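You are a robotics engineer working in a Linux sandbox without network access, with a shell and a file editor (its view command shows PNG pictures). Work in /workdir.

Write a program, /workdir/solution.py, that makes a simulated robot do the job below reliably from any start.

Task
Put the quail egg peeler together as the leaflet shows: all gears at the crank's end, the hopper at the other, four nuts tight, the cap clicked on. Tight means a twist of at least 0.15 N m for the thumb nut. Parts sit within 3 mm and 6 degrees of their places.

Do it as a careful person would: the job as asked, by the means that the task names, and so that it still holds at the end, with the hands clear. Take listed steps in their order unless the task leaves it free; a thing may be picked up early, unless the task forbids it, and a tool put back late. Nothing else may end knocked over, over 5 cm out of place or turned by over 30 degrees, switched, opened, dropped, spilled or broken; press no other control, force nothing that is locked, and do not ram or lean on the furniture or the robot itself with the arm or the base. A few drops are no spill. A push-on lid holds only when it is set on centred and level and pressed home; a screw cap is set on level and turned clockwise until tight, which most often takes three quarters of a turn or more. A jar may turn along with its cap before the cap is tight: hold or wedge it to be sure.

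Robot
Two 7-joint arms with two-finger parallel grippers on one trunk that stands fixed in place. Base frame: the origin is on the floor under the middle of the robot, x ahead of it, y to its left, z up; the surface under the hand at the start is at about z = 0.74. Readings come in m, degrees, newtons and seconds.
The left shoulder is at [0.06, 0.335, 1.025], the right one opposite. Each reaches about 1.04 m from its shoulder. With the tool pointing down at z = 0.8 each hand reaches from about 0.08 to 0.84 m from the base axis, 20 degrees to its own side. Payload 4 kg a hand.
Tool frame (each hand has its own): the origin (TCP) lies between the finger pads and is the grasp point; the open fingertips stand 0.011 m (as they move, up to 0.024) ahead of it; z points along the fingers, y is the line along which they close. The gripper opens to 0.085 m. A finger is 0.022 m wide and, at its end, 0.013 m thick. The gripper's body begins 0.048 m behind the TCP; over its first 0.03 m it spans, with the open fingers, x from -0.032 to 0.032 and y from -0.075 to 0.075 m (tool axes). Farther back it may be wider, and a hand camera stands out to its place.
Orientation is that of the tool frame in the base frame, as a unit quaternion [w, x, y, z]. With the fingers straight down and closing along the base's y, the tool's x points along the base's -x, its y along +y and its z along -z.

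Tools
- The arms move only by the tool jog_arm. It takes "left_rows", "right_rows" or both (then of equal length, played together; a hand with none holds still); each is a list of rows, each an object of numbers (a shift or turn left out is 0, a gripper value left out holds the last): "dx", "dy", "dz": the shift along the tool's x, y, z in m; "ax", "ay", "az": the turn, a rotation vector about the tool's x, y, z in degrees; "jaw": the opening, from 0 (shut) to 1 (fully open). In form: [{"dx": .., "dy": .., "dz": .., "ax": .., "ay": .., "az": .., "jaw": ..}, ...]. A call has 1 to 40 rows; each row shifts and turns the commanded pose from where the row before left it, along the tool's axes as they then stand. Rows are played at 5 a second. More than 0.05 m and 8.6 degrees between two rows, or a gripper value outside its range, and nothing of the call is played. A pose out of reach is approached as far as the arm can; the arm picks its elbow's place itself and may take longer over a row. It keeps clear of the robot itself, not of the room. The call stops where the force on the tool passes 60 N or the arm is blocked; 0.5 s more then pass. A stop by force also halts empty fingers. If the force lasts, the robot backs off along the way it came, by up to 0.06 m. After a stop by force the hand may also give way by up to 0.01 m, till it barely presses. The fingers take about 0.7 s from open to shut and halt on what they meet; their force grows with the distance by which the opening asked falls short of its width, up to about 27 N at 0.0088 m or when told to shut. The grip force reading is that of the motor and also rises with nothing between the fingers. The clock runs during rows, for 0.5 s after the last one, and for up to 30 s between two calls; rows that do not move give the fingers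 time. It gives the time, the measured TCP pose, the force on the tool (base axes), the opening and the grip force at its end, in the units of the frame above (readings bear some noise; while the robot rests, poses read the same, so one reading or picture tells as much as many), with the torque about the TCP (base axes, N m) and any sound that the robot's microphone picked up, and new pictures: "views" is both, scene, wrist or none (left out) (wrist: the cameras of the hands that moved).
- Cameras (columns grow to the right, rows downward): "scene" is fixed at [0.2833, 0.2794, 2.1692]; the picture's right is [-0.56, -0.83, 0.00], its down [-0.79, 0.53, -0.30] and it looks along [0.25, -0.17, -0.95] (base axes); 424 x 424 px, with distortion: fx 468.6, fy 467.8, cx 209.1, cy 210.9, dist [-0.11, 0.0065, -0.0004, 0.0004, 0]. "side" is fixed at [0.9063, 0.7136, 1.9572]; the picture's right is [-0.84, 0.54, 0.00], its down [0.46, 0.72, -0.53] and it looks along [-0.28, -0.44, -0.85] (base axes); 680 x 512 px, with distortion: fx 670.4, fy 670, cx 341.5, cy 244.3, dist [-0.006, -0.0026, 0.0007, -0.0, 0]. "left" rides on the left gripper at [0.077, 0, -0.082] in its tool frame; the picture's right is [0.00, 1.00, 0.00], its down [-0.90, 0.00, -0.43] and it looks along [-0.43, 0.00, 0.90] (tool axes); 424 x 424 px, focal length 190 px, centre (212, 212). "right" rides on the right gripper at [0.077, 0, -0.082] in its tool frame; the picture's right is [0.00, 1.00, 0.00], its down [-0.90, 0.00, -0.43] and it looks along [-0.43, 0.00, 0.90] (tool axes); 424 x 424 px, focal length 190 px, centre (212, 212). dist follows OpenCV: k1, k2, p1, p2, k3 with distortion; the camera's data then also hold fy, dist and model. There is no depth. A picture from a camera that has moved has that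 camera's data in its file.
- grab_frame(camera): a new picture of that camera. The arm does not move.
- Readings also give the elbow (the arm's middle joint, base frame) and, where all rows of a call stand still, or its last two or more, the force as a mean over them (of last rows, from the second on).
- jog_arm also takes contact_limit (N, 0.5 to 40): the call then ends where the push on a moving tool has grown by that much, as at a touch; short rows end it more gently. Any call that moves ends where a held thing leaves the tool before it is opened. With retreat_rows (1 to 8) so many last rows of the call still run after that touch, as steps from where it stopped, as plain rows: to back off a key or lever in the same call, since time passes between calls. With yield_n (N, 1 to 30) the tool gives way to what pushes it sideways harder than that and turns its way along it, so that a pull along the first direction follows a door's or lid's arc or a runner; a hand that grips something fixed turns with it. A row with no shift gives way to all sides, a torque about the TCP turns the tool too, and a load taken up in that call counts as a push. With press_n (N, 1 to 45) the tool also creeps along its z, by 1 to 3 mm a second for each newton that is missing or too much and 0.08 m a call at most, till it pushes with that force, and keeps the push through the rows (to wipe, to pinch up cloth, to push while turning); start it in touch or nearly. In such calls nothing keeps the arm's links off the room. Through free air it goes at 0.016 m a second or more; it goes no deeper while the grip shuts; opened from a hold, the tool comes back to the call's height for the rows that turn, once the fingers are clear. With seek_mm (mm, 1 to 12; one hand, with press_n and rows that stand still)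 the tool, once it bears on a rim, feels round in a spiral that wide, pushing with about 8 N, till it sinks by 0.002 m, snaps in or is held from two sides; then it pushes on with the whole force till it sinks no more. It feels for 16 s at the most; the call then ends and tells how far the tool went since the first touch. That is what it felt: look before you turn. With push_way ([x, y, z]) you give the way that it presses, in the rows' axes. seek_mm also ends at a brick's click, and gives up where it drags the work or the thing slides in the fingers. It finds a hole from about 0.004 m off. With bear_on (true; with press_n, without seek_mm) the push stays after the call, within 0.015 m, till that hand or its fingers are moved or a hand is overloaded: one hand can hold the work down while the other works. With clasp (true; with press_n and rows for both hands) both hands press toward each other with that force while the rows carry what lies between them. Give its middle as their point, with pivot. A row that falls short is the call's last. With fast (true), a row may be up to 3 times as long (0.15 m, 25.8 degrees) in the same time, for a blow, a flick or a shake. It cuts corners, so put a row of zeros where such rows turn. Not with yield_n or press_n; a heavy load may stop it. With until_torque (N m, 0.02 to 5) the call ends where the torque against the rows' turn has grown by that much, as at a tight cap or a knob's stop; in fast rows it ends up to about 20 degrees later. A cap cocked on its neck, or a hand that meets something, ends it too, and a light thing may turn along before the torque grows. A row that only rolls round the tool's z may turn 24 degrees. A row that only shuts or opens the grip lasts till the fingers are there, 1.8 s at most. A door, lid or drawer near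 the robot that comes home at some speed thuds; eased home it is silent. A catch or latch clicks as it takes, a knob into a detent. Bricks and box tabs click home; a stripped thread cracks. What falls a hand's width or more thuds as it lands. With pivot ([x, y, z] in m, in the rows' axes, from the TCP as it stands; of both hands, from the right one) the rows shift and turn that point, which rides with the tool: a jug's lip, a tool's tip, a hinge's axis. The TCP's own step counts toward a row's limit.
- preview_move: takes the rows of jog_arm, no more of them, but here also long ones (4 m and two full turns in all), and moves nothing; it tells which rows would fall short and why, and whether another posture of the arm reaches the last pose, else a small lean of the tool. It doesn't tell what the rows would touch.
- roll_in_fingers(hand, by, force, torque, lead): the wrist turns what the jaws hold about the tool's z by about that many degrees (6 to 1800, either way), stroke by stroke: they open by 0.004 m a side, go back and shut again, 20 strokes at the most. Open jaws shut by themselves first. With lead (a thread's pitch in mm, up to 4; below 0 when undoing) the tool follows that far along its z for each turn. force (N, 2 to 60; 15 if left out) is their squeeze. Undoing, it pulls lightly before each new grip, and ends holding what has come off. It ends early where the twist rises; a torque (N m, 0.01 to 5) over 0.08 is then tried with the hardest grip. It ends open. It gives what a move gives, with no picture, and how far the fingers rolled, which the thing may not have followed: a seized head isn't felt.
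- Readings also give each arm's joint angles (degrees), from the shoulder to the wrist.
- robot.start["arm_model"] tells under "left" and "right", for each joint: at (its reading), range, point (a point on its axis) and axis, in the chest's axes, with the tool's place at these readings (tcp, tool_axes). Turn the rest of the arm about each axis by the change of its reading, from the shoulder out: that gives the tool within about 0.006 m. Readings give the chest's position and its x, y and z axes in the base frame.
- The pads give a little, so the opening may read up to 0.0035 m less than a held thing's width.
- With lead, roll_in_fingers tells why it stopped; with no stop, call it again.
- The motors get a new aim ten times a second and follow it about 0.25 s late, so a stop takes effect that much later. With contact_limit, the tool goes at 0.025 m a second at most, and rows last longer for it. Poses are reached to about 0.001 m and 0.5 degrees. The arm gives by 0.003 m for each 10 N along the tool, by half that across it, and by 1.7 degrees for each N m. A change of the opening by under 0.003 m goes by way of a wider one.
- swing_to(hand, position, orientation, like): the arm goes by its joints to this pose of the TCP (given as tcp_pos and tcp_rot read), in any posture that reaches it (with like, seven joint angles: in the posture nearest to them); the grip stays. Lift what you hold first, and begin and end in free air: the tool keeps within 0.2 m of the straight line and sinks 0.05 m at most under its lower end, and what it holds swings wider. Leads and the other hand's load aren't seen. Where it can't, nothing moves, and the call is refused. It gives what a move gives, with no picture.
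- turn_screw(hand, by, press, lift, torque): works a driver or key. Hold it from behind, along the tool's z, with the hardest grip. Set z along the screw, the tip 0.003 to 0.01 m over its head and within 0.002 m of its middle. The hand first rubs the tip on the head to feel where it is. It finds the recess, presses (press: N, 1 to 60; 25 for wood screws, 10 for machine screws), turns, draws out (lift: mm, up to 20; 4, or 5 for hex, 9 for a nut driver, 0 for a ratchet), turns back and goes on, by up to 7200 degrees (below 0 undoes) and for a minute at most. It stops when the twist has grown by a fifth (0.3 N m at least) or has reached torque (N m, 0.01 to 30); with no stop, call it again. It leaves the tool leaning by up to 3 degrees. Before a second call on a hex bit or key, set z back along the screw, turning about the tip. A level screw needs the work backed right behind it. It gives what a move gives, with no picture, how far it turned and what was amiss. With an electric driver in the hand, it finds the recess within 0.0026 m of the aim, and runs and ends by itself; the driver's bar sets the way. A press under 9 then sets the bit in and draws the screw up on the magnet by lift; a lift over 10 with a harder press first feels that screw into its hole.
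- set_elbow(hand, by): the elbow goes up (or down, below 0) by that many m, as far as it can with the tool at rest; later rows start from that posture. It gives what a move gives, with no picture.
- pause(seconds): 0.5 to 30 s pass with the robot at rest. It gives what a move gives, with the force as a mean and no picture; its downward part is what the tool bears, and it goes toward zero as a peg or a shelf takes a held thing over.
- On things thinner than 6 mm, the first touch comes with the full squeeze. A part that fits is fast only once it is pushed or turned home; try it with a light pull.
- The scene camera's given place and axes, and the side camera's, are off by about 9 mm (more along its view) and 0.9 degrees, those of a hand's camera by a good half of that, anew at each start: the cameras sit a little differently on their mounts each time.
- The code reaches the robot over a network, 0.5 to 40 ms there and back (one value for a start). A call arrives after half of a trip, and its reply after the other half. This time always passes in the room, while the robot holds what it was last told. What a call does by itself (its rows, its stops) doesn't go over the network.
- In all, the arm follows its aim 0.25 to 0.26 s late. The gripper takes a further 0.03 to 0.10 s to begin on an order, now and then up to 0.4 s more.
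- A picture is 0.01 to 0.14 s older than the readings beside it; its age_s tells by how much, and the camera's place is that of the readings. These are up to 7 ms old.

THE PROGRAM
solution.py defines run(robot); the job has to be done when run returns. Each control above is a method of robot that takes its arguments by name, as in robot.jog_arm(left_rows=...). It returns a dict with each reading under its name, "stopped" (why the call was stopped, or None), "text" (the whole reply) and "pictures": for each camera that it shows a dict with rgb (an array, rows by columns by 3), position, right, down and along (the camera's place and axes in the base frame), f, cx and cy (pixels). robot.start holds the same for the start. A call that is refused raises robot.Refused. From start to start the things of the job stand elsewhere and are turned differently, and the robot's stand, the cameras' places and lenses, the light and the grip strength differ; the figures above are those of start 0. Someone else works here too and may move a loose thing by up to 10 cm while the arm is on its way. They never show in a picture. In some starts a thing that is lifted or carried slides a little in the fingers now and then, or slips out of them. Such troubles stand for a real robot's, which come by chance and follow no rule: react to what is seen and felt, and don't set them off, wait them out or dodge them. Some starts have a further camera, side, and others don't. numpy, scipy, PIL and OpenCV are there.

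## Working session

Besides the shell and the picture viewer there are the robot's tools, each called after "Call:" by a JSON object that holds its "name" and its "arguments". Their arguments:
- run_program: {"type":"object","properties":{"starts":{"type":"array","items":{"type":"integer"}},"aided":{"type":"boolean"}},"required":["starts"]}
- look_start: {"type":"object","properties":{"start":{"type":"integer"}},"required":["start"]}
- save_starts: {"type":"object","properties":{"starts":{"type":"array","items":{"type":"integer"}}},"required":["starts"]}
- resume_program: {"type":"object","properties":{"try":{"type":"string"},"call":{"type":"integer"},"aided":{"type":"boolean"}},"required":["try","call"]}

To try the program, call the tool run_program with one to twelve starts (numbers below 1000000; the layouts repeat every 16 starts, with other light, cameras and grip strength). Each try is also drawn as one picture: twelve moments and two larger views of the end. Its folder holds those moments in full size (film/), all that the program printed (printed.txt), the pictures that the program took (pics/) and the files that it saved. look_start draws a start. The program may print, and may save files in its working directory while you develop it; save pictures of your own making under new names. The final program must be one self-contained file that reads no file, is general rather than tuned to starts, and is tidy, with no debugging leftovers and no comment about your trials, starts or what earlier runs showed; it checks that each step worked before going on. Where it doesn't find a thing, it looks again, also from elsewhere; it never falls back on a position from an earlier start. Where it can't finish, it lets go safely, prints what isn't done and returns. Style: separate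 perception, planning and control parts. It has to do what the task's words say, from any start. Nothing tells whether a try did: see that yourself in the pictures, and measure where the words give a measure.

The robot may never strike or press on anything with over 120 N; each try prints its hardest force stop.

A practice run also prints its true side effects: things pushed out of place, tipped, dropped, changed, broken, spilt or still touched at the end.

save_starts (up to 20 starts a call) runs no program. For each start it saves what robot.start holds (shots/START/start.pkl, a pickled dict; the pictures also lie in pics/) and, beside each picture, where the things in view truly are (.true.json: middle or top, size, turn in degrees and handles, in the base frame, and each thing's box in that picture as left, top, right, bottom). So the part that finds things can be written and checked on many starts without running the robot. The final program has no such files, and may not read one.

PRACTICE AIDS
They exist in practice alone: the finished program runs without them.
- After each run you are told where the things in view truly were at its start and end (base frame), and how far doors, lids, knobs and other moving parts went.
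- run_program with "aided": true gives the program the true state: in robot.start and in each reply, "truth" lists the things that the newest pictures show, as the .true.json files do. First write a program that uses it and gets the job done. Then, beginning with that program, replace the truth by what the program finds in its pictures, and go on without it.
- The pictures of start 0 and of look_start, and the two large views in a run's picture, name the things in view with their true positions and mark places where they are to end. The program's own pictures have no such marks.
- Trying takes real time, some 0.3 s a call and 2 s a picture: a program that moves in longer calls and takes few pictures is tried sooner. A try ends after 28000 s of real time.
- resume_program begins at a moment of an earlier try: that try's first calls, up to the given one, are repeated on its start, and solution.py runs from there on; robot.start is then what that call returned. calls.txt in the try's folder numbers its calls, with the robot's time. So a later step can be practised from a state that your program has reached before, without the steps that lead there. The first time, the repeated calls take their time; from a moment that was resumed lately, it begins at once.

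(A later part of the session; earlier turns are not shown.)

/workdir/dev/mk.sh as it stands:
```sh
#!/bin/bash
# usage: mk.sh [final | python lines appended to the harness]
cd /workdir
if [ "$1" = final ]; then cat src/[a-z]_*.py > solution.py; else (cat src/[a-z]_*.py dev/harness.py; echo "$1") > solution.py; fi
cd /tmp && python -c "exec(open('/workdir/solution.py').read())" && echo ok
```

```bash
cd /workdir; cat dev/harness.py; sed -n 265,285p src/h_job.py
```

```text
# ---- development harness (not part of the final program) ----
import pickle, time, os, io, sys, traceback
RESUME = None
_log = open('log.txt', 'w', buffering=1); _n = dict(calls=0, pics=0, t=0., task='')
def log(*a): print(*a, file=_log)
def show(p): return f"{np.round(p.pos*1000,1).tolist()} yaw {heading(p.rot[:,0]):.1f} tilt {np.round(rotvec(align(Z,p.rot[:,2]))[:2],1).tolist()}"
class Proxy:
    def __init__(s, r): s.r = r; s.start = r.start; s.Refused = r.Refused; s.truth = r.start.get('truth')
    def __getattr__(s, name):
        def f(**kw):
            try: r = getattr(s.r, name)(**kw)
            except s.r.Refused as e: log('REFUSED', name, e); raise
            _n['calls'] += 1; s.truth = r.get('truth', s.truth)
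            if name != 'grab_frame':
                _n['t'] = r['time_s']; h = kw.get('hand') or ('left' if 'left_rows' in kw else 'right'); rows = kw.get(h + '_rows', [])
                extra = [l for l in r['text'].split('\n') if l and not l.startswith(('left', 'right', 'chest', 'time_s', 'truth'))]
                log(f"   [{_n['calls']}] t={r['time_s']:.1f} {name if name != 'jog_arm' else len(rows)} {h[0]} {np.round(np.array(r[h+'_tcp_pos'])*1000,1).tolist()} w={r[h+'_width']*1000:.1f} F={r[h+'_ft_force']} Tz={r[h+'_wrist_torque'][2]} j={np.round(r[h+'_joint angles']).astype(int).tolist()}", ' | '.join(extra)[:300])
            return r
        return f
_look = Rig.look
def look(self, hand):
    pic = dict(self.robot.grab_frame(camera=hand)['pictures'][hand]); _n['pics'] += 1; name = f"v{_n['pics']:03d}"
    w = {k: self.width(k) for k in HANDS}
    v = View(pic, hand, self.tools(), w, self.mounts); v.name = name
    sc = JOB.scene
    pickle.dump(dict(pic, hand=hand, tools={k: (t.pos, t.rot) for k, t in self.tools().items()}, widths=w, mounts={h: (m.pos, m.rot) for h, m in self.mounts.items()}, truth=self.robot.truth, task=_n['task'],
                     bodies=[(b.kind, b.pose.pos, b.pose.rot, b.parent if not isinstance(b.parent, Body) else 'housing') for b in sc.bodies()]), open(name + '.pkl', 'wb'))
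    log(f"   [{_n['calls']}] picture {name} lag {(v.given @ CAMERA.inv()).gap(self.tool(hand))[0]*1000:.1f}")
    return v
Rig.look = look
def true_of(body, tools=None):
    T = JOB.rig.robot.truth or []
    c = body.place(tools or JOB.rig.tools())(body.shape.middle); T = [t for t in T if body.kind in t['name'].split()[-1]]
    if not T: return ''
    t = min(T, key=lambda t: np.linalg.norm(t['centre'] - c)); return f"true-fit {np.round((t['centre'] - c) * 1000, 1).tolist()} yaw {t['yaw']} tilt {t['tilt']}"
_refit = refit
def refit(views, body, others, *a, **k):
    was = body.pose; t0 = time.time(); r = _refit(views, body, others, *a, **k)
    d = Pose(body.pose(body.shape.middle) - was(body.shape.middle), body.pose.rot @ was.rot.T)
    log(f"  refit {body.kind} {r:.2f} n={support(views, body, others)[1]:.0f} {'in hand' if isinstance(body.parent, str) else show(body.pose)} moved {np.round(d.pos*1000,1).tolist()} {np.round(rotvec(d.rot),1).tolist()} {true_of(body, views[-1].tools)} {time.time()-t0:.1f}s"); return r
_search = search
def search(views, kind, *a, **k):
    t0 = time.time(); r = _search(views, kind, *a, **k); log(f'  search {kind} {time.time()-t0:.0f}s')
    for q, b in r[:(a[2] if len(a) > 2 else 1) + 1]: log(f'     {q:.2f} {show(b.pose)} {true_of(b)}')
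    return r
def traced(cls, name, say):
    f = getattr(cls, name)
    def g(self, *a, **k):
        t0 = time.time(); r = f(self, *a, **k); log(f'  {name}', say(self, r, *a), f'{time.time()-t0:.0f}s'); return r
    setattr(cls, name, g)
def plan_text(p): return p and f"{p.hand} cost {p.cost:.1f} grip {np.round(p.grip.held.pos*1000).tolist()} tilt {angle(p.grip.held.rot[:,2], -Z):.0f} skew {p.grip.held.gap(p.grip.approach)[1]:.0f}"
traced(Planner, 'assignment', lambda s, r, *a: f'{show(r[0].pose)} {plan_text(r[1])}')
traced(Planner, 'righting', lambda s, r, p, *a: f'{show(p.pose)} {plan_text(r)} -> ' + (f'{show(r.goal)} world tilts {angle((p.pose @ r.grip.held).rot[:,2], -Z):.0f} {angle((r.goal @ r.grip.held).rot[:,2], -Z):.0f}' if r else ''))
traced(Planner, 'relay', lambda s, r, p, *a: f'{plan_text(r)} -> {r and show(r.goal)}')
traced(Observer, 'make_out', lambda s, r, k, p, *a: f'{k} near {np.round(p[:2]*1000).tolist()} ' + (f'{show(s.scene.parts[-1].pose)} {true_of(s.scene.parts[-1])}' if r else 'NONE'))
_boss = boss_shows
def boss_shows(*a):
    r = _boss(*a); log(f'  boss {r:.2f}'); return r
traced(Planner, 'pull', lambda s, r, g, *a: f'{show(g)} {plan_text(r)}')
traced(Observer, 'calibrate', lambda s, r, h: f'{h} {show(s.scene.housing.pose)} {[round(float(support([v], s.scene.housing)[0]), 2) for v in r]} mount {np.round(r[0].mounts[h].pos*1000,1)} {np.round(rotvec(r[0].mounts[h].rot),2)}')
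traced(Observer, 'survey', lambda s, r, *a: ''.join(f'\n      {b.kind} {show(b.pose)}' for b in s.scene.bodies()))
traced(Observer, 'watch_housing', lambda s, r, v: f'{r} {np.round(support(v, s.scene.housing, s.scene.bodies()), 2)} {show(s.scene.housing.pose)} {true_of(s.scene.housing)}')
traced(Observer, 'refine', lambda s, r, v, b: f'{b.kind} {r:.2f} {show(b.pose)} {true_of(b)}')
_feel = Mover.feel
def feel(self, goal, *a, **k):
    r = _feel(self, goal, *a, **k); log('  feel:', r, 'off', np.round((self.tool.pos - goal.pos) * 1000, 1).tolist(), show(JOB.scene.housing.pose.inv() @ self.load.place(self.rig.tools())) if self.load else ''); return r
Mover.feel = feel
class Saver(pickle.Pickler):
    def persistent_id(s, o):
        if isinstance(o, Proxy): return ('robot',)
        if isinstance(o, type) and globals().get(o.__name__) is o and o.__name__ != 'Rotation': return ('class', o.__name__)
        if isinstance(o, Shape):
            for k, v in SHAPES.items():
                if v is o: return ('shape', k)
class Loader(pickle.Unpickler):
    def persistent_load(s, i): return s.robot if i[0] == 'robot' else globals()[i[1]] if i[0] == 'class' else SHAPES[i[1]]
_persist = Job.persist; _index = [0]
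def persist(self, name, method, arguments):
    i = _index[0]; _index[0] += 1
    if RESUME and i < RESUME[-1 if len(RESUME) > 3 else 1]: return True
    if STOP is not None and i > STOP: return True
    if name in SKIP: return True
    _n['task'] = f'{i} {name}'; log(f"TASK {i} {name} {arguments} after call {_n['calls']} t={_n['t']:.0f} wall {time.strftime('%H:%M:%S')}")
    Saver(open(f'state_{i:02d}.pkl', 'wb')).dump(self)
    if DROPPING:
        try: ok = _persist(self, name, method, arguments)
        except Exception: log('PRINT', traceback.format_exc()); ok = False
        if not ok: print('FAILED', name); self.finish(); self.mover.load = None; self.lost = None
        return True
    return i == STOP or _persist(self, name, method, arguments)
DROPPING = False
Job.persist = persist
_print = print
def print(*a, **k):
    if 'file' not in k and sys.exc_info()[0] not in (None, Setback): _print(traceback.format_exc(), file=_log)
    _print(*a, **k)
    if 'file' not in k: _print('PRINT', *a, file=_log)
STOP = None
SKIP = ()
DROPS = []
CHANCES = {}
TABLE_OF = {}
LOST = {}
_play = Mover.play
def play(self, rows, **options):
    if self.load and self.load.kind in DROPS and len(rows) > 14 and not options:
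        DROPS.remove(self.load.kind); i = int(_rng.integers(6, 12)); log('PRINT test drop', self.load.kind, 'row', i)
        return _play(self, rows[:i] + [dict(rows[i], **jaw(self.width + 0.012)), rows[i + 1], rows[i + 2], jaw(0), STILL, STILL, STILL])
    return _play(self, rows, **options)
Mover.play = play
def run(robot):
    global JOB, _rng, DROPPING, RESUME, STOP
    for t, (r, s) in TABLE_OF.items():
        if abs(robot.start['time_s'] - t) < 1.5: RESUME, STOP = r, s
    robot = Proxy(robot); _rng = np.random.default_rng(int(next(iter(robot.start['pictures'].values()))['rgb'].sum()) if robot.start.get('pictures') else 0)
    DROPS.extend(k.strip() for k, p in CHANCES.items() if _rng.random() < p); DROPPING = bool(CHANCES); log('drops', DROPS)
    if RESUME:
        L = Loader(open(f'/workdir/runs/{RESUME[0]}/state_{RESUME[1]:02d}.pkl', 'rb')); L.robot = robot; JOB = L.load()
        if 'left_tcp_pos' in robot.start: JOB.rig.state = robot.start
        _n['calls'] = RESUME[2]; JOB.lost = LOST.get(RESUME[0], JOB.lost); JOB.stale = False
    else: JOB = Job(robot)
    try: JOB.run()
    except Exception: log(traceback.format_exc()); raise
    log(f"END t={_n['t']:.0f} wall {time.strftime('%H:%M:%S')}")
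        return tasks + [('checking the peeler', self.review, ())]

    def run(self):
        tasks = self.tasks()
        for index, (name, method, arguments) in enumerate(tasks):
            if not self.persist(name, method, arguments):
                print('Not done:', ', '.join(dict.fromkeys(task[0] for task in tasks[index:])))
                break
        else:
            print('Not seen in place: ' + ', '.join(self.doubts) if self.doubts else 'The peeler is put together.')
        self.finish()

    def persist(self, name, method, arguments):
        for _ in range(TRIES):
            try:
                method(*arguments)
                return True
            except MISHAPS as setback:
                print(f'While {name}: {setback}.')
                self.recover()
        return False
```

```bash
cd /workdir; cp -r src dev/src_028; dev/mk.sh; tail -3 solution.py; df -h /workdir | tail -1; du -sh runs
```

```text
ok
    except Exception: log(traceback.format_exc()); raise
    log(f"END t={_n['t']:.0f} wall {time.strftime('%H:%M:%S')}")

/dev/vda        252G  8.7G   73G  11% /
7.3G	runs
```

Call:
{"name": "run_program", "arguments": {"starts": [1201,1202,1203,1204,1205,1206,1207,1208,1209,1210], "aided": false}}

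```text
start 1201: the program ran to its end; ended at 1573 s after 564 calls; force stops 0; side effects: none; picture: runs/028_start1201/film.png
truly, at the start (base frame, m): peeler housing middle [0.611, -0.006, 0.806], turned 88.0 degrees; shell basket middle [0.531, 0.296, 0.765], turned -76.0 degrees; bearing plate middle [0.717, -0.22, 0.781], turned -88.0 degrees; clamp bar middle [0.482, -0.288, 0.76], turned -88.0 degrees; bearing plate middle [0.72, -0.344, 0.781], turned -88.0 degrees; clamp bar middle [0.526, -0.287, 0.76], turned -88.0 degrees; rubber roller middle [0.571, -0.289, 0.766], turned -88.0 degrees; rubber roller middle [0.617, -0.288, 0.766], turned -88.0 degrees; feed worm middle [0.663, -0.286, 0.766], turned -88.0 degrees; peeler hood middle [0.675, 0.323, 0.782], turned -93.0 degrees; egg hopper middle [0.684, 0.191, 0.771], turned -93.0 degrees; crown gear middle [0.573, 0.166, 0.772], turned -2.0 degrees; crank middle [0.41, 0.366, 0.767], turned -14.0 degrees; thumb nut middle [0.434, -0.219, 0.755], turned 137.0 degrees; thumb nut middle [0.433, -0.26, 0.755], turned -88.0 degrees; thumb nut middle [0.41, -0.31, 0.755], turned 65.0 degrees
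truly, at the end (base frame, m): peeler housing middle [0.543, -0.022, 0.806], turned 88.0 degrees; shell basket middle [0.544, -0.037, 0.767], turned -92.0 degrees; bearing plate middle [0.539, -0.121, 0.783], turned 178.0 degrees; clamp bar middle [0.546, 0.048, 0.82], turned -3.0 degrees; bearing plate middle [0.546, 0.048, 0.783], turned -2.0 degrees; clamp bar middle [0.539, -0.122, 0.82], turned 177.0 degrees; rubber roller middle [0.516, -0.03, 0.798], turned 88.0 degrees; rubber roller middle [0.57, -0.035, 0.798], turned 88.0 degrees; feed worm middle [0.544, -0.031, 0.806], turned 88.0 degrees; peeler hood middle [0.543, -0.037, 0.822], turned 88.0 degrees; egg hopper middle [0.541, -0.076, 0.863], turned -125.0 degrees; crown gear middle [0.547, 0.087, 0.824], turned -8.0 degrees; crank middle [0.549, 0.112, 0.867], turned 87.0 degrees; thumb nut middle [0.614, 0.046, 0.831], turned -3.0 degrees; thumb nut middle [0.607, -0.124, 0.831], turned -160.0 degrees; thumb nut middle [0.478, 0.051, 0.832], turned 4.0 degrees
While fitting the nut: the fingers met something before they were round the nut.
While fitting the nut: the fingers met something before they were round the nut.
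While fitting the nut: the nut is not where it was.
The peeler is put together.

start 1202: the program ran to its end; ended at 1186 s after 481 calls; force stops 0; side effects: none; picture: runs/028_start1202/film.png
truly, at the start (base frame, m): peeler housing middle [0.634, 0.149, 0.806], turned 27.0 degrees; shell basket middle [0.583, 0.476, 0.765], turned -90.0 degrees; bearing plate middle [0.773, -0.077, 0.781], turned -90.0 degrees; clamp bar middle [0.535, -0.137, 0.76], turned -90.0 degrees; bearing plate middle [0.771, -0.201, 0.781], turned -90.0 degrees; clamp bar middle [0.579, -0.137, 0.76], turned -90.0 degrees; rubber roller middle [0.624, -0.141, 0.766], turned -90.0 degrees; rubber roller middle [0.67, -0.141, 0.766], turned -90.0 degrees; feed worm middle [0.716, -0.141, 0.766], turned -90.0 degrees; peeler hood middle [0.725, 0.476, 0.782], turned -90.0 degrees; egg hopper middle [0.74, 0.345, 0.771], turned -90.0 degrees; crown gear middle [0.643, 0.331, 0.772], turned 101.0 degrees; crank middle [0.476, 0.496, 0.767], turned -84.0 degrees; thumb nut middle [0.446, -0.005, 0.747], turned -128.0 degrees; thumb nut middle [0.487, -0.106, 0.755], turned -90.0 degrees; thumb nut middle [0.482, -0.154, 0.755], turned -101.0 degrees
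truly, at the end (base frame, m): peeler housing middle [0.574, 0.126, 0.806], turned 28.0 degrees; shell basket middle [0.56, 0.119, 0.767], turned -152.0 degrees; bearing plate middle [0.635, 0.159, 0.783], turned -62.0 degrees; clamp bar middle [0.486, 0.079, 0.82], turned -62.0 degrees; bearing plate middle [0.485, 0.08, 0.783], turned -62.0 degrees; clamp bar middle [0.636, 0.159, 0.82], turned -62.0 degrees; rubber roller middle [0.552, 0.145, 0.798], turned 28.0 degrees; rubber roller middle [0.577, 0.097, 0.798], turned 28.0 degrees; feed worm middle [0.564, 0.122, 0.806], turned 28.0 degrees; peeler hood middle [0.559, 0.119, 0.822], turned 28.0 degrees; egg hopper middle [0.524, 0.099, 0.863], turned -122.0 degrees; crown gear middle [0.67, 0.177, 0.824], turned 94.0 degrees; crank middle [0.693, 0.189, 0.867], turned 28.0 degrees; thumb nut middle [0.517, 0.019, 0.831], turned 166.0 degrees; thumb nut middle [0.453, 0.139, 0.831], turned -75.0 degrees; thumb nut middle [0.667, 0.099, 0.831], turned -153.0 degrees
The peeler is put together.

start 1203: the program ran to its end; ended at 1205 s after 472 calls; force stops 0; side effects: none; picture: runs/028_start1203/film.png
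truly, at the start (base frame, m): peeler housing middle [0.597, 0.089, 0.806], turned -90.0 degrees; shell basket middle [0.525, 0.422, 0.765], turned -88.0 degrees; bearing plate middle [0.72, -0.131, 0.781], turned -90.0 degrees; clamp bar middle [0.483, -0.193, 0.76], turned -90.0 degrees; bearing plate middle [0.72, -0.255, 0.781], turned -90.0 degrees; clamp bar middle [0.527, -0.193, 0.76], turned -90.0 degrees; rubber roller middle [0.573, -0.196, 0.766], turned -90.0 degrees; rubber roller middle [0.619, -0.196, 0.766], turned -90.0 degrees; feed worm middle [0.665, -0.196, 0.766], turned -90.0 degrees; peeler hood middle [0.663, 0.443, 0.782], turned 85.0 degrees; egg hopper middle [0.686, 0.296, 0.771], turned -88.0 degrees; crown gear middle [0.608, 0.266, 0.772], turned -24.0 degrees; crank middle [0.421, 0.37, 0.767], turned -37.0 degrees; thumb nut middle [0.423, -0.019, 0.747], turned -145.0 degrees; thumb nut middle [0.387, -0.149, 0.747], turned 35.0 degrees; thumb nut middle [0.413, -0.202, 0.755], turned 6.0 degrees
truly, at the end (base frame, m): peeler housing middle [0.464, 0.107, 0.806], turned -90.0 degrees; shell basket middle [0.463, 0.123, 0.767], turned -90.0 degrees; bearing plate middle [0.465, 0.037, 0.783], turned 0.0 degrees; clamp bar middle [0.464, 0.037, 0.82], turned 0.0 degrees; bearing plate middle [0.465, 0.208, 0.783], turned 0.0 degrees; clamp bar middle [0.465, 0.207, 0.82], turned 0.0 degrees; rubber roller middle [0.438, 0.117, 0.798], turned -90.0 degrees; rubber roller middle [0.492, 0.117, 0.798], turned -90.0 degrees; feed worm middle [0.465, 0.117, 0.806], turned -90.0 degrees; peeler hood middle [0.464, 0.123, 0.822], turned -90.0 degrees; egg hopper middle [0.464, 0.162, 0.863], turned -102.0 degrees; crown gear middle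 [0.465, -0.002, 0.824], turned -50.0 degrees; crank middle [0.464, -0.027, 0.867], turned -91.0 degrees; thumb nut middle [0.532, 0.037, 0.832], turned 103.0 degrees; thumb nut middle [0.396, 0.207, 0.831], turned 0.0 degrees; thumb nut middle [0.532, 0.207, 0.831], turned -36.0 degrees
The peeler is put together.

start 1204: the program ran to its end; ended at 1478 s after 536 calls; force stops 0; side effects: none; picture: runs/028_start1204/film.png
truly, at the start (base frame, m): peeler housing middle [0.68, 0.041, 0.806], turned -76.0 degrees; shell basket middle [0.598, 0.378, 0.765], turned -92.0 degrees; bearing plate middle [0.77, -0.181, 0.781], turned -90.0 degrees; clamp bar middle [0.533, -0.243, 0.76], turned -90.0 degrees; bearing plate middle [0.77, -0.305, 0.781], turned -90.0 degrees; clamp bar middle [0.577, -0.243, 0.76], turned -90.0 degrees; rubber roller middle [0.623, -0.246, 0.766], turned -90.0 degrees; rubber roller middle [0.669, -0.246, 0.766], turned -90.0 degrees; feed worm middle [0.715, -0.246, 0.766], turned -90.0 degrees; peeler hood middle [0.74, 0.374, 0.782], turned -92.0 degrees; egg hopper middle [0.751, 0.243, 0.771], turned -92.0 degrees; crown gear middle [0.651, 0.246, 0.772], turned -92.0 degrees; crank middle [0.487, 0.34, 0.767], turned -64.0 degrees; thumb nut middle [0.455, -0.049, 0.747], turned -19.0 degrees; thumb nut middle [0.462, -0.207, 0.755], turned -33.0 degrees; thumb nut middle [0.444, -0.291, 0.747], turned -55.0 degrees
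truly, at the end (base frame, m): peeler housing middle [0.587, 0.025, 0.806], turned -76.0 degrees; shell basket middle [0.583, 0.041, 0.767], turned -76.0 degrees; bearing plate middle [0.605, -0.042, 0.783], turned -166.0 degrees; clamp bar middle [0.564, 0.123, 0.82], turned 14.0 degrees; bearing plate middle [0.564, 0.122, 0.783], turned 14.0 degrees; clamp bar middle [0.605, -0.043, 0.82], turned 13.0 degrees; rubber roller middle [0.559, 0.029, 0.798], turned -76.0 degrees; rubber roller middle [0.612, 0.043, 0.798], turned -76.0 degrees; feed worm middle [0.585, 0.035, 0.806], turned -76.0 degrees; peeler hood middle [0.584, 0.04, 0.822], turned -76.0 degrees; egg hopper middle [0.576, 0.08, 0.863], turned -107.0 degrees; crown gear middle [0.614, -0.081, 0.824], turned -129.0 degrees; crank middle [0.619, -0.105, 0.867], turned -77.0 degrees; thumb nut middle [0.497, 0.106, 0.831], turned -84.0 degrees; thumb nut middle [0.629, 0.139, 0.831], turned -81.0 degrees; thumb nut middle [0.67, -0.026, 0.832], turned 128.0 degrees
While fitting the basket: the basket has left the fingers.
While tightening a nut: the nut has not gone down.
The peeler is put together.

start 1205: the program ran to its end; ended at 1249 s after 469 calls; force stops 0; side effects: none; picture: runs/028_start1205/film.png
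truly, at the start (base frame, m): peeler housing middle [0.661, 0.099, 0.806], turned -81.0 degrees; shell basket middle [0.572, 0.429, 0.765], turned -91.0 degrees; bearing plate middle [0.768, -0.151, 0.781], turned -91.0 degrees; clamp bar middle [0.529, -0.207, 0.76], turned -91.0 degrees; bearing plate middle [0.765, -0.275, 0.781], turned -91.0 degrees; clamp bar middle [0.573, -0.208, 0.76], turned -91.0 degrees; rubber roller middle [0.619, -0.212, 0.766], turned -91.0 degrees; rubber roller middle [0.665, -0.213, 0.766], turned -91.0 degrees; feed worm middle [0.711, -0.214, 0.766], turned -91.0 degrees; peeler hood middle [0.714, 0.426, 0.782], turned -91.0 degrees; egg hopper middle [0.727, 0.295, 0.771], turned -91.0 degrees; crown gear middle [0.642, 0.287, 0.772], turned -11.0 degrees; crank middle [0.473, 0.395, 0.767], turned 34.0 degrees; thumb nut middle [0.469, 0.041, 0.747], turned -113.0 degrees; thumb nut middle [0.481, -0.152, 0.755], turned 168.0 degrees; thumb nut middle [0.487, -0.195, 0.755], turned -145.0 degrees
truly, at the end (base frame, m): peeler housing middle [0.561, 0.067, 0.806], turned -80.0 degrees; shell basket middle [0.559, 0.082, 0.767], turned -80.0 degrees; bearing plate middle [0.545, 0.166, 0.783], turned -170.0 degrees; clamp bar middle [0.572, -0.002, 0.82], turned 9.0 degrees; bearing plate middle [0.573, -0.001, 0.783], turned -170.0 degrees; clamp bar middle [0.545, 0.165, 0.82], turned 10.0 degrees; rubber roller middle [0.534, 0.072, 0.798], turned -80.0 degrees; rubber roller middle [0.587, 0.083, 0.798], turned -80.0 degrees; feed worm middle [0.56, 0.078, 0.806], turned -80.0 degrees; peeler hood middle [0.559, 0.083, 0.822], turned -80.0 degrees; egg hopper middle [0.553, 0.123, 0.863], turned -117.0 degrees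; crown gear middle [0.58, -0.04, 0.824], turned -43.0 degrees; crank middle [0.584, -0.065, 0.867], turned -79.0 degrees; thumb nut middle [0.612, 0.177, 0.831], turned -91.0 degrees; thumb nut middle [0.478, 0.154, 0.831], turned 127.0 degrees; thumb nut middle [0.64, 0.009, 0.832], turned 89.0 degrees
The peeler is put together.

start 1206: the program ran to its end; ended at 1375 s after 527 calls; force stops 0; side effects: none; picture: runs/028_start1206/film.png
truly, at the start (base frame, m): peeler housing middle [0.529, 0.163, 0.806], turned 180.0 degrees; shell basket middle [0.519, 0.456, 0.765], turned -89.0 degrees; bearing plate middle [0.726, -0.077, 0.781], turned -91.0 degrees; clamp bar middle [0.489, -0.136, 0.76], turned -91.0 degrees; bearing plate middle [0.725, -0.201, 0.781], turned -91.0 degrees; clamp bar middle [0.533, -0.137, 0.76], turned -91.0 degrees; rubber roller middle [0.578, -0.14, 0.766], turned -91.0 degrees; rubber roller middle [0.624, -0.141, 0.766], turned -91.0 degrees; feed worm middle [0.67, -0.141, 0.766], turned -91.0 degrees; peeler hood middle [0.661, 0.46, 0.782], turned -89.0 degrees; egg hopper middle [0.675, 0.309, 0.771], turned -18.0 degrees; crown gear middle [0.559, 0.32, 0.772], turned 108.0 degrees; crank middle [0.421, 0.44, 0.767], turned 38.0 degrees; thumb nut middle [0.41, -0.042, 0.751], turned -158.0 degrees; thumb nut middle [0.421, -0.089, 0.755], turned -101.0 degrees; thumb nut middle [0.44, -0.166, 0.755], turned -91.0 degrees
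truly, at the end (base frame, m): peeler housing middle [0.477, 0.103, 0.806], turned -178.0 degrees; shell basket middle [0.491, 0.104, 0.767], turned 3.0 degrees; bearing plate middle [0.406, 0.1, 0.783], turned -88.0 degrees; clamp bar middle [0.576, 0.107, 0.82], turned -88.0 degrees; bearing plate middle [0.577, 0.107, 0.783], turned -88.0 degrees; clamp bar middle [0.406, 0.1, 0.82], turned -88.0 degrees; rubber roller middle [0.487, 0.077, 0.798], turned -178.0 degrees; rubber roller middle [0.487, 0.131, 0.798], turned -178.0 degrees; feed worm middle [0.488, 0.103, 0.806], turned -178.0 degrees; peeler hood middle [0.492, 0.103, 0.822], turned -178.0 degrees; egg hopper middle [0.532, 0.104, 0.863], turned -45.0 degrees; crown gear middle [0.368, 0.099, 0.824], turned 72.0 degrees; crank middle [0.342, 0.097, 0.867], turned -176.0 degrees; thumb nut middle [0.579, 0.039, 0.831], turned 156.0 degrees; thumb nut middle [0.41, 0.032, 0.831], turned -80.0 degrees; thumb nut middle [0.404, 0.168, 0.831], turned -131.0 degrees
While fitting the nut: the nut slides down its stud, so it is upside down.
The peeler is put together.

start 1207: the program ran to its end; ended at 1398 s after 503 calls; force stops 0; side effects: none; picture: runs/028_start1207/film.png
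truly, at the start (base frame, m): peeler housing middle [0.679, -0.06, 0.806], turned -83.0 degrees; shell basket middle [0.571, 0.264, 0.765], turned -89.0 degrees; bearing plate middle [0.77, -0.281, 0.781], turned -90.0 degrees; clamp bar middle [0.533, -0.343, 0.76], turned -90.0 degrees; bearing plate middle [0.77, -0.405, 0.781], turned -90.0 degrees; clamp bar middle [0.577, -0.343, 0.76], turned -90.0 degrees; rubber roller middle [0.623, -0.346, 0.766], turned -90.0 degrees; rubber roller middle [0.669, -0.346, 0.766], turned -90.0 degrees; feed worm middle [0.715, -0.346, 0.766], turned -90.0 degrees; peeler hood middle [0.713, 0.266, 0.782], turned -89.0 degrees; egg hopper middle [0.73, 0.136, 0.771], turned -89.0 degrees; crown gear middle [0.596, 0.135, 0.772], turned -168.0 degrees; crank middle [0.48, 0.24, 0.767], turned 65.0 degrees; thumb nut middle [0.549, -0.208, 0.749], turned 109.0 degrees; thumb nut middle [0.437, -0.236, 0.747], turned 89.0 degrees; thumb nut middle [0.435, -0.362, 0.747], turned 43.0 degrees
truly, at the end (base frame, m): peeler housing middle [0.631, -0.054, 0.806], turned -84.0 degrees; shell basket middle [0.63, -0.039, 0.767], turned -84.0 degrees; bearing plate middle [0.638, -0.124, 0.783], turned 6.0 degrees; clamp bar middle [0.638, -0.124, 0.82], turned 5.0 degrees; bearing plate middle [0.621, 0.045, 0.783], turned 6.0 degrees; clamp bar middle [0.621, 0.045, 0.82], turned 6.0 degrees; rubber roller middle [0.603, -0.046, 0.798], turned -84.0 degrees; rubber roller middle [0.657, -0.041, 0.798], turned -84.0 degrees; feed worm middle [0.63, -0.043, 0.806], turned -84.0 degrees; peeler hood middle [0.63, -0.039, 0.822], turned -85.0 degrees; egg hopper middle [0.625, 0.001, 0.863], turned -100.0 degrees; crown gear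 middle [0.642, -0.163, 0.824], turned 167.0 degrees; crank middle [0.644, -0.188, 0.867], turned -85.0 degrees; thumb nut middle [0.688, 0.052, 0.831], turned 77.0 degrees; thumb nut middle [0.553, 0.039, 0.831], turned 51.0 degrees; thumb nut middle [0.57, -0.131, 0.831], turned -15.0 degrees
While fitting the nut: the fingers did not close on the nut as planned.
While fitting the cap: the cap is not made out in the fingers.
The peeler is put together.

start 1208: the program ran to its end; ended at 1264 s after 494 calls; force stops 0; side effects: none; picture: runs/028_start1208/film.png
truly, at the start (base frame, m): peeler housing middle [0.614, 0.141, 0.806], turned 148.0 degrees; shell basket middle [0.552, 0.496, 0.765], turned -127.0 degrees; bearing plate middle [0.77, -0.081, 0.781], turned -90.0 degrees; clamp bar middle [0.533, -0.143, 0.76], turned -90.0 degrees; bearing plate middle [0.77, -0.205, 0.781], turned -90.0 degrees; clamp bar middle [0.577, -0.143, 0.76], turned -90.0 degrees; rubber roller middle [0.623, -0.146, 0.766], turned -90.0 degrees; rubber roller middle [0.669, -0.146, 0.766], turned -90.0 degrees; feed worm middle [0.715, -0.146, 0.766], turned -90.0 degrees; peeler hood middle [0.725, 0.476, 0.782], turned -90.0 degrees; egg hopper middle [0.74, 0.345, 0.771], turned -90.0 degrees; crown gear middle [0.604, 0.329, 0.772], turned 126.0 degrees; crank middle [0.44, 0.417, 0.759], turned -87.0 degrees; thumb nut middle [0.434, -0.009, 0.747], turned -155.0 degrees; thumb nut middle [0.485, -0.113, 0.755], turned -90.0 degrees; thumb nut middle [0.435, -0.19, 0.747], turned 14.0 degrees
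truly, at the end (base frame, m): peeler housing middle [0.547, 0.124, 0.806], turned 149.0 degrees; shell basket middle [0.56, 0.115, 0.767], turned 148.0 degrees; bearing plate middle [0.487, 0.161, 0.783], turned -122.0 degrees; clamp bar middle [0.631, 0.071, 0.82], turned -122.0 degrees; bearing plate middle [0.632, 0.072, 0.783], turned -122.0 degrees; clamp bar middle [0.487, 0.16, 0.82], turned 58.0 degrees; rubber roller middle [0.543, 0.095, 0.798], turned 148.0 degrees; rubber roller middle [0.569, 0.143, 0.798], turned 148.0 degrees; feed worm middle [0.555, 0.119, 0.806], turned 148.0 degrees; peeler hood middle [0.559, 0.117, 0.822], turned 149.0 degrees; egg hopper middle [0.593, 0.097, 0.863], turned -121.0 degrees; crown gear middle [0.454, 0.181, 0.824], turned 107.0 degrees; crank middle [0.432, 0.194, 0.866], turned 149.0 degrees; thumb nut middle [0.597, 0.013, 0.831], turned -137.0 degrees; thumb nut middle [0.668, 0.129, 0.831], turned -142.0 degrees; thumb nut middle [0.452, 0.102, 0.832], turned -76.0 degrees
While fitting the crank: the crank does not sit in its place.
The peeler is put together.

start 1209: the program ran to its end; ended at 1257 s after 459 calls; force stops 0; side effects: none; picture: runs/028_start1209/film.png
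truly, at the start (base frame, m): peeler housing middle [0.51, 0.009, 0.806], turned -172.0 degrees; shell basket middle [0.545, 0.384, 0.765], turned -94.0 degrees; bearing plate middle [0.72, -0.181, 0.781], turned -90.0 degrees; clamp bar middle [0.483, -0.243, 0.76], turned -90.0 degrees; bearing plate middle [0.72, -0.305, 0.781], turned -90.0 degrees; clamp bar middle [0.527, -0.243, 0.76], turned -90.0 degrees; rubber roller middle [0.572, -0.246, 0.766], turned -90.0 degrees; rubber roller middle [0.618, -0.246, 0.766], turned -90.0 degrees; feed worm middle [0.664, -0.246, 0.766], turned -90.0 degrees; peeler hood middle [0.687, 0.375, 0.782], turned -94.0 degrees; egg hopper middle [0.693, 0.243, 0.771], turned -94.0 degrees; crown gear middle [0.606, 0.258, 0.772], turned 144.0 degrees; crank middle [0.438, 0.369, 0.767], turned -76.0 degrees; thumb nut middle [0.466, -0.132, 0.755], turned -132.0 degrees; thumb nut middle [0.399, -0.205, 0.748], turned -156.0 degrees; thumb nut middle [0.422, -0.312, 0.755], turned -5.0 degrees
truly, at the end (base frame, m): peeler housing middle [0.509, 0.008, 0.806], turned -173.0 degrees; shell basket middle [0.524, 0.009, 0.767], turned -172.0 degrees; bearing plate middle [0.44, -0.001, 0.783], turned -83.0 degrees; clamp bar middle [0.608, 0.022, 0.82], turned -83.0 degrees; bearing plate middle [0.608, 0.021, 0.783], turned -83.0 degrees; clamp bar middle [0.44, -0.001, 0.82], turned -83.0 degrees; rubber roller middle [0.524, -0.018, 0.798], turned -173.0 degrees; rubber roller middle [0.517, 0.037, 0.798], turned -173.0 degrees; feed worm middle [0.519, 0.009, 0.806], turned -173.0 degrees; peeler hood middle [0.524, 0.009, 0.822], turned -172.0 degrees; egg hopper middle [0.564, 0.014, 0.863], turned -116.0 degrees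; crown gear middle [0.401, -0.006, 0.824], turned 106.0 degrees; crank middle [0.376, -0.009, 0.867], turned -173.0 degrees; thumb nut middle [0.599, 0.089, 0.831], turned 138.0 degrees; thumb nut middle [0.431, 0.067, 0.831], turned 112.0 degrees; thumb nut middle [0.617, -0.046, 0.831], turned 5.0 degrees
The peeler is put together.

start 1210: the program ran to its end; ended at 1610 s after 536 calls; force stops 0; side effects: none; picture: runs/028_start1210/film.png
truly, at the start (base frame, m): peeler housing middle [0.453, 0.038, 0.806], turned -98.0 degrees; shell basket middle [0.483, 0.376, 0.765], turned -90.0 degrees; bearing plate middle [0.67, -0.181, 0.781], turned -90.0 degrees; clamp bar middle [0.433, -0.243, 0.76], turned -90.0 degrees; bearing plate middle [0.67, -0.305, 0.781], turned -90.0 degrees; clamp bar middle [0.477, -0.243, 0.76], turned -90.0 degrees; rubber roller middle [0.523, -0.246, 0.766], turned -90.0 degrees; rubber roller middle [0.569, -0.246, 0.766], turned -90.0 degrees; feed worm middle [0.615, -0.246, 0.766], turned -90.0 degrees; peeler hood middle [0.625, 0.376, 0.782], turned -90.0 degrees; egg hopper middle [0.64, 0.245, 0.771], turned -90.0 degrees; crown gear middle [0.504, 0.243, 0.772], turned -107.0 degrees; crank middle [0.387, 0.378, 0.767], turned -90.0 degrees; thumb nut middle [0.351, -0.141, 0.75], turned 149.0 degrees; thumb nut middle [0.35, -0.211, 0.749], turned 121.0 degrees; thumb nut middle [0.353, -0.266, 0.751], turned 29.0 degrees
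truly, at the end (base frame, m): peeler housing middle [0.453, 0.039, 0.806], turned -98.0 degrees; shell basket middle [0.456, 0.054, 0.767], turned -98.0 degrees; bearing plate middle [0.468, 0.138, 0.783], turned -8.0 degrees; clamp bar middle [0.443, -0.031, 0.82], turned -8.0 degrees; bearing plate middle [0.444, -0.03, 0.783], turned -8.0 degrees; clamp bar middle [0.467, 0.137, 0.82], turned -8.0 degrees; rubber roller middle [0.429, 0.053, 0.798], turned -98.0 degrees; rubber roller middle [0.482, 0.046, 0.798], turned -98.0 degrees; feed worm middle [0.456, 0.05, 0.806], turned -98.0 degrees; peeler hood middle [0.456, 0.053, 0.822], turned -98.0 degrees; egg hopper middle [0.461, 0.093, 0.863], turned -117.0 degrees; crown gear middle [0.438, -0.069, 0.824], turned -141.0 degrees; crank middle [0.434, -0.095, 0.866], turned -98.0 degrees; thumb nut middle [0.535, 0.128, 0.832], turned 35.0 degrees; thumb nut middle [0.511, -0.04, 0.831], turned 93.0 degrees; thumb nut middle [0.4, 0.147, 0.831], turned 170.0 degrees
While tightening a nut: the nut does not come tight.
While fitting the nut: the nut has left the fingers.
While fitting the nut: the nut has left the fingers.
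The peeler is put together.
```

```bash
cd /workdir; ls runs/028_start1201 | grep -v '^v[0-9]\|^state' ; ls runs/028_start1201/film; for r in runs/028_*; do echo == $r; grep -n -i 'PRINT\|thud\|crack\|click\|END\|REFUSED' $r/log.txt | sed -e 's/\[.*j=\[[^]]*\]//' | cut -c1-170; done
```

```text
calls.txt
film
film.png
log.txt
pics
printed.txt
solution.py
00_0s.png
01_52s.png
02_82s.png
03_173s.png
04_270s.png
05_340s.png
06_481s.png
07_631s.png
08_882s.png
09_1223s.png
10_1368s.png
11_1573s.png
== runs/028_start1201
564:PRINT While fitting the nut: the fingers met something before they were round the nut.
723:PRINT While fitting the nut: the fingers met something before they were round the nut.
955:PRINT While fitting the nut: the nut is not where it was.
1311:PRINT The peeler is put together.
1313:END t=1573 wall 04:21:44
== runs/028_start1202
867:PRINT The peeler is put together.
869:END t=1186 wall 04:13:46
== runs/028_start1203
884:PRINT The peeler is put together.
886:END t=1205 wall 04:15:59
== runs/028_start1204
295:PRINT While fitting the basket: the basket has left the fingers.
685:PRINT While tightening a nut: the nut has not gone down.
1092:PRINT The peeler is put together.
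1094:END t=1478 wall 04:26:19
== runs/028_start1205
900:PRINT The peeler is put together.
902:END t=1249 wall 04:15:52
== runs/028_start1206
519:PRINT While fitting the nut: the nut slides down its stud, so it is upside down.
1001:PRINT The peeler is put together.
1003:END t=1376 wall 04:18:33
== runs/028_start1207
544:PRINT While fitting the nut: the fingers did not close on the nut as planned.
994:PRINT While fitting the cap: the cap is not made out in the fingers.
1046:PRINT The peeler is put together.
1048:END t=1398 wall 04:17:18
== runs/028_start1208
841:PRINT While fitting the crank: the crank does not sit in its place.
923:PRINT The peeler is put together.
925:END t=1264 wall 04:17:07
== runs/028_start1209
950:PRINT The peeler is put together.
952:END t=1257 wall 04:16:26
== runs/028_start1210
605:PRINT While tightening a nut: the nut does not come tight.
729:    heard: thud | stopped in row 19 (right hand): the held thing left the tool; the commanded pose is now the measured one
731:PRINT While fitting the nut: the nut has left the fingers.
818:PRINT While fitting the nut: the nut has left the fingers.
1100:PRINT The peeler is put together.
1102:END t=1610 wall 04:23:11
```

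```bash
cd /workdir; cat src/g_control.py
```

```text
# =============================================================================
# Control
# =============================================================================

HANDS = ('left', 'right')
OPEN = 0.085
STILL = {'dx': 0.0}
MIRROR = {'left': np.ones(7), 'right': np.array([-1, 1, -1, 1, -1, 1, -1])}
STROKE, NUT_OPEN, NUT_PINCH, NUT_TORQUE = 280, 0.033, 0.019, 0.25


def steps(start, poses, length=0.048, degrees=8.4):
    """The rows that lead through some poses."""
    rows = []
    for goal in poses:
        distance, turned = start.gap(goal)
        count, before = max(1, math.ceil(distance / length), math.ceil(turned / degrees)), start
        for k in range(1, count + 1):
            pose = start.toward(goal, k / count)
            change = before.inv() @ pose
            rows.append(dict(zip(('dx', 'dy', 'dz', 'ax', 'ay', 'az'), map(float, [*change.pos, *rotvec(change.rot)]))))
            before = pose
        start = goal
    return rows


def jaw(width):
    return {'jaw': float(np.clip(width / OPEN, 0, 1))}


def rolls(degrees, step=24.0):
    count = max(1, math.ceil(abs(degrees) / step))
    return [{'az': float(degrees) / count}] * count


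class Setback(Exception):
    """A step has gone wrong, and may be tried again."""


class Rig:
    """The robot with its latest readings."""

    def __init__(self, robot):
        self.robot, self.state, self.heard = robot, robot.start, ''
        chest = Pose(self.state['chest position'], np.transpose(self.state['chest axes']))
        self.reach = {hand: Reach(self.state['arm_model'][hand], chest) for hand in HANDS}
        self.mounts = {hand: Pose() for hand in HANDS}

    @property
    def clicked(self):
        return 'snap' in self.heard or 'click' in self.heard

    def tool(self, hand):
        return Pose(self.state[hand + '_tcp_pos'],
                    Rotation.from_quat(np.roll(self.state[hand + '_tcp_rot'], -1)).as_matrix())

    def tools(self):
        return {hand: self.tool(hand) for hand in HANDS}

    def width(self, hand):
        return max(self.state[hand + '_width'], 0.0)

    def joints(self, hand):
        """The joint angles, mirrored for the right arm where its joints turn the other way."""
        return np.array(self.state[hand + '_joint angles']) * MIRROR[hand]

    def look(self, hand):
        picture = self.robot.grab_frame(camera=hand)['pictures'][hand]
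        return View(picture, hand, self.tools(), {h: self.width(h) for h in HANDS}, self.mounts)

    def order(self, control, **arguments):
        """Calls one of the robot's controls. Returns why it stopped, if it did."""
        try:
            self.state = getattr(self.robot, control)(**arguments)
        except self.robot.Refused as refusal:
            raise Setback(f'{control} was refused: {refusal}') from refusal
        self.heard += str(self.state.get('heard', ''))
        return self.state['stopped']


class Mover:
    """Moves one hand at a time while the other one is parked."""

    def __init__(self, rig, planner):
        self.rig, self.planner, self.hand = rig, planner, HANDS[0]
        self.load, self.load_width, self.hold = None, 0.0, None

    @property
    def tool(self):
        return self.rig.tool(self.hand)

    @property
    def reach(self):
        return self.rig.reach[self.hand]

    @property
    def width(self):
        return self.rig.width(self.hand)

    @property
    def emptied(self):
        """Whether the fingers have closed on where their load was."""
        return bool(self.load) and self.width < max(self.load_width - 0.006, 0.001)

    def costs(self):
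        """What it costs to use each hand next."""
        return {hand: 0.0 if hand == self.hand else 2.0 for hand in HANDS}

    def play(self, rows, **options):
        """Plays rows and makes sure that the load is still held. Returns why they stopped, if they did."""
        stop = None
        for first in range(0, len(rows), 40):
            stop = self.rig.order('jog_arm', **{self.hand + '_rows': rows[first:first + 40]}, **options)
            if self.load and 'left the tool' in (stop or ''):
                self.rig.order('jog_arm', **{self.hand + '_rows': [jaw(0)]})
            if self.emptied:
                raise Setback(f'the {self.load.kind} has left the fingers')
            if stop:
                break
        return stop

    def move(self, *poses, length=0.048, **options):
        return self.play(steps(self.tool, poses, length) + [STILL], **options)

    def grip(self, width):
        self.play([jaw(width)])

    def settle(self, goal, distance):
        """Trims the hand's pose. Tells whether it is at the goal."""
        for _ in range(2):
            off, turned = self.tool.gap(goal)
            if (off < distance and turned < 1) or off > 0.02 or turned > 10:
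                break
            self.move(goal)
        off, turned = self.tool.gap(goal)
        return off < distance + 0.003 and turned < 2

    def unwind(self, goal):
        """Swings the arm by its joints into its usual posture, well above the table."""
        self.move(self.reach.leaned(self.tool.shifted(Z * max(CEILING + 0.13 - self.tool.pos[2], 0))))
        goal = self.reach.leaned(goal.shifted(Z * max(CEILING + 0.13 - goal.pos[2], 0)))
        like = np.array([0, 30, 0, 85, 0, 75, self.reach.posture(goal.pos, goal.rot)[2]]) * MIRROR[self.hand]
        like[0] = heading(goal.pos - self.reach.shoulder)
        self.rig.order('swing_to', hand=self.hand, position=goal.pos.tolist(), like=like.tolist(),
                       orientation=np.roll(Rotation.from_matrix(goal.rot).as_quat(), 1).tolist())

    def travel(self, goal, width=None):
        """Goes to a pose by a free way, and sets the fingers' opening on the way."""
        for attempt in range(3):
            if attempt == 2 or self.rig.joints(self.hand)[1] < 0:
                self.unwind(goal)
            up, across, down = self.planner.route(self.hand, self.tool, self.rig.joints(self.hand)[6], goal,
                                                  max(self.width, width or 0), self.load)
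            middle = steps(up[-1] if up else self.tool, across)
            middle[0].update(jaw(width) if width else {})
            legs = [steps(self.tool, up, 0.035), middle, steps(across[-1], down, 0.025)]
            stop = self.play([row for leg in legs if leg for row in leg + [STILL]] + [STILL])
            if stop:
                raise Setback(f'the arm was stopped on its way ({stop})')
            if self.settle(goal, 0.006):
                return
        raise Setback('the arm does not reach its goal')

    def park(self):
        side = 1 if self.hand == 'left' else -1
        roll = math.copysign(60, self.rig.joints(self.hand)[6])
        self.travel(self.reach.pose(np.array([0.34, 0.53 * side, CEILING + 0.13]), -Z, roll))

    def use(self, hand):
        if hand != self.hand:
            self.park()
            self.hand = hand

    def feel(self, goal, force, length=0.004):
        """Goes gently toward a pose. Tells whether something was felt on the way."""
        return bool(self.move(goal, length=length, contact_limit=force))

    def seek(self):
        """Presses the load down and feels round for the opening on whose rim it stands."""
        self.play([STILL] * 2, press_n=8, seek_mm=3, push_way=(-self.tool.rot[2]).tolist())

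    def click(self):
        """Presses the load down, harder and harder. Tells whether it was heard to take."""
        depth = 0.0
        while depth < 0.011 and not self.rig.clicked:
            self.move(self.tool.shifted(-Z * 0.003), length=0.001)
            depth += 0.003
        self.move(self.tool.shifted(Z * (depth - 0.002)), length=0.002)
        return self.rig.clicked

    def release(self, play=RELEASE_PLAY):
        """Lets go, and backs off to where the camera sees what was held."""
        width, self.load = self.width + play, None
        self.grip(width)
        self.back_off()

    def back_off(self):
        clear = self.tool.shifted(Z * 0.03)
        back = self.reach.leaned(clear @ at(z=-40))
        self.play(steps(self.tool, [clear], 0.015) + steps(clear, [back], 0.025) + [STILL] * 2)

    def over(self, nut):
        """The pose, as upright as the arm's reach allows, from which the fingers turn a nut at a place."""
        upright = Pose(nut + Z * NUT_GRIP * MM, align(self.tool.rot[:, 2], -Z) @ self.tool.rot)
        return self.reach.leaned(upright, nut + Z * 0.009, longest=0.729)

    def stroke(self, nut, degrees):
        """Takes a nut from above, so lightly that the fingers slip when it bears, and turns it."""
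        back = -math.copysign(STROKE / 2 + 10, degrees) - self.rig.joints(self.hand)[6]
        rows = steps(self.tool, [self.over(nut)]) + rolls(back) + [STILL, jaw(NUT_PINCH)]
        self.play(rows + rolls(degrees) + [STILL, jaw(NUT_OPEN)])

    def tighten(self, nut):
        """Rolls a nut in the fingers. Tells whether the twist has risen to the torque asked for."""
        back = -60 - self.rig.joints(self.hand)[6]
        self.play(steps(self.tool, [self.over(nut)]) + rolls(back) + [STILL])
        stop = self.rig.order('roll_in_fingers', hand=self.hand, by=360, force=30, torque=NUT_TORQUE, lead=NUT_LEAD)
        return 'torque asked' in (stop or '')
```

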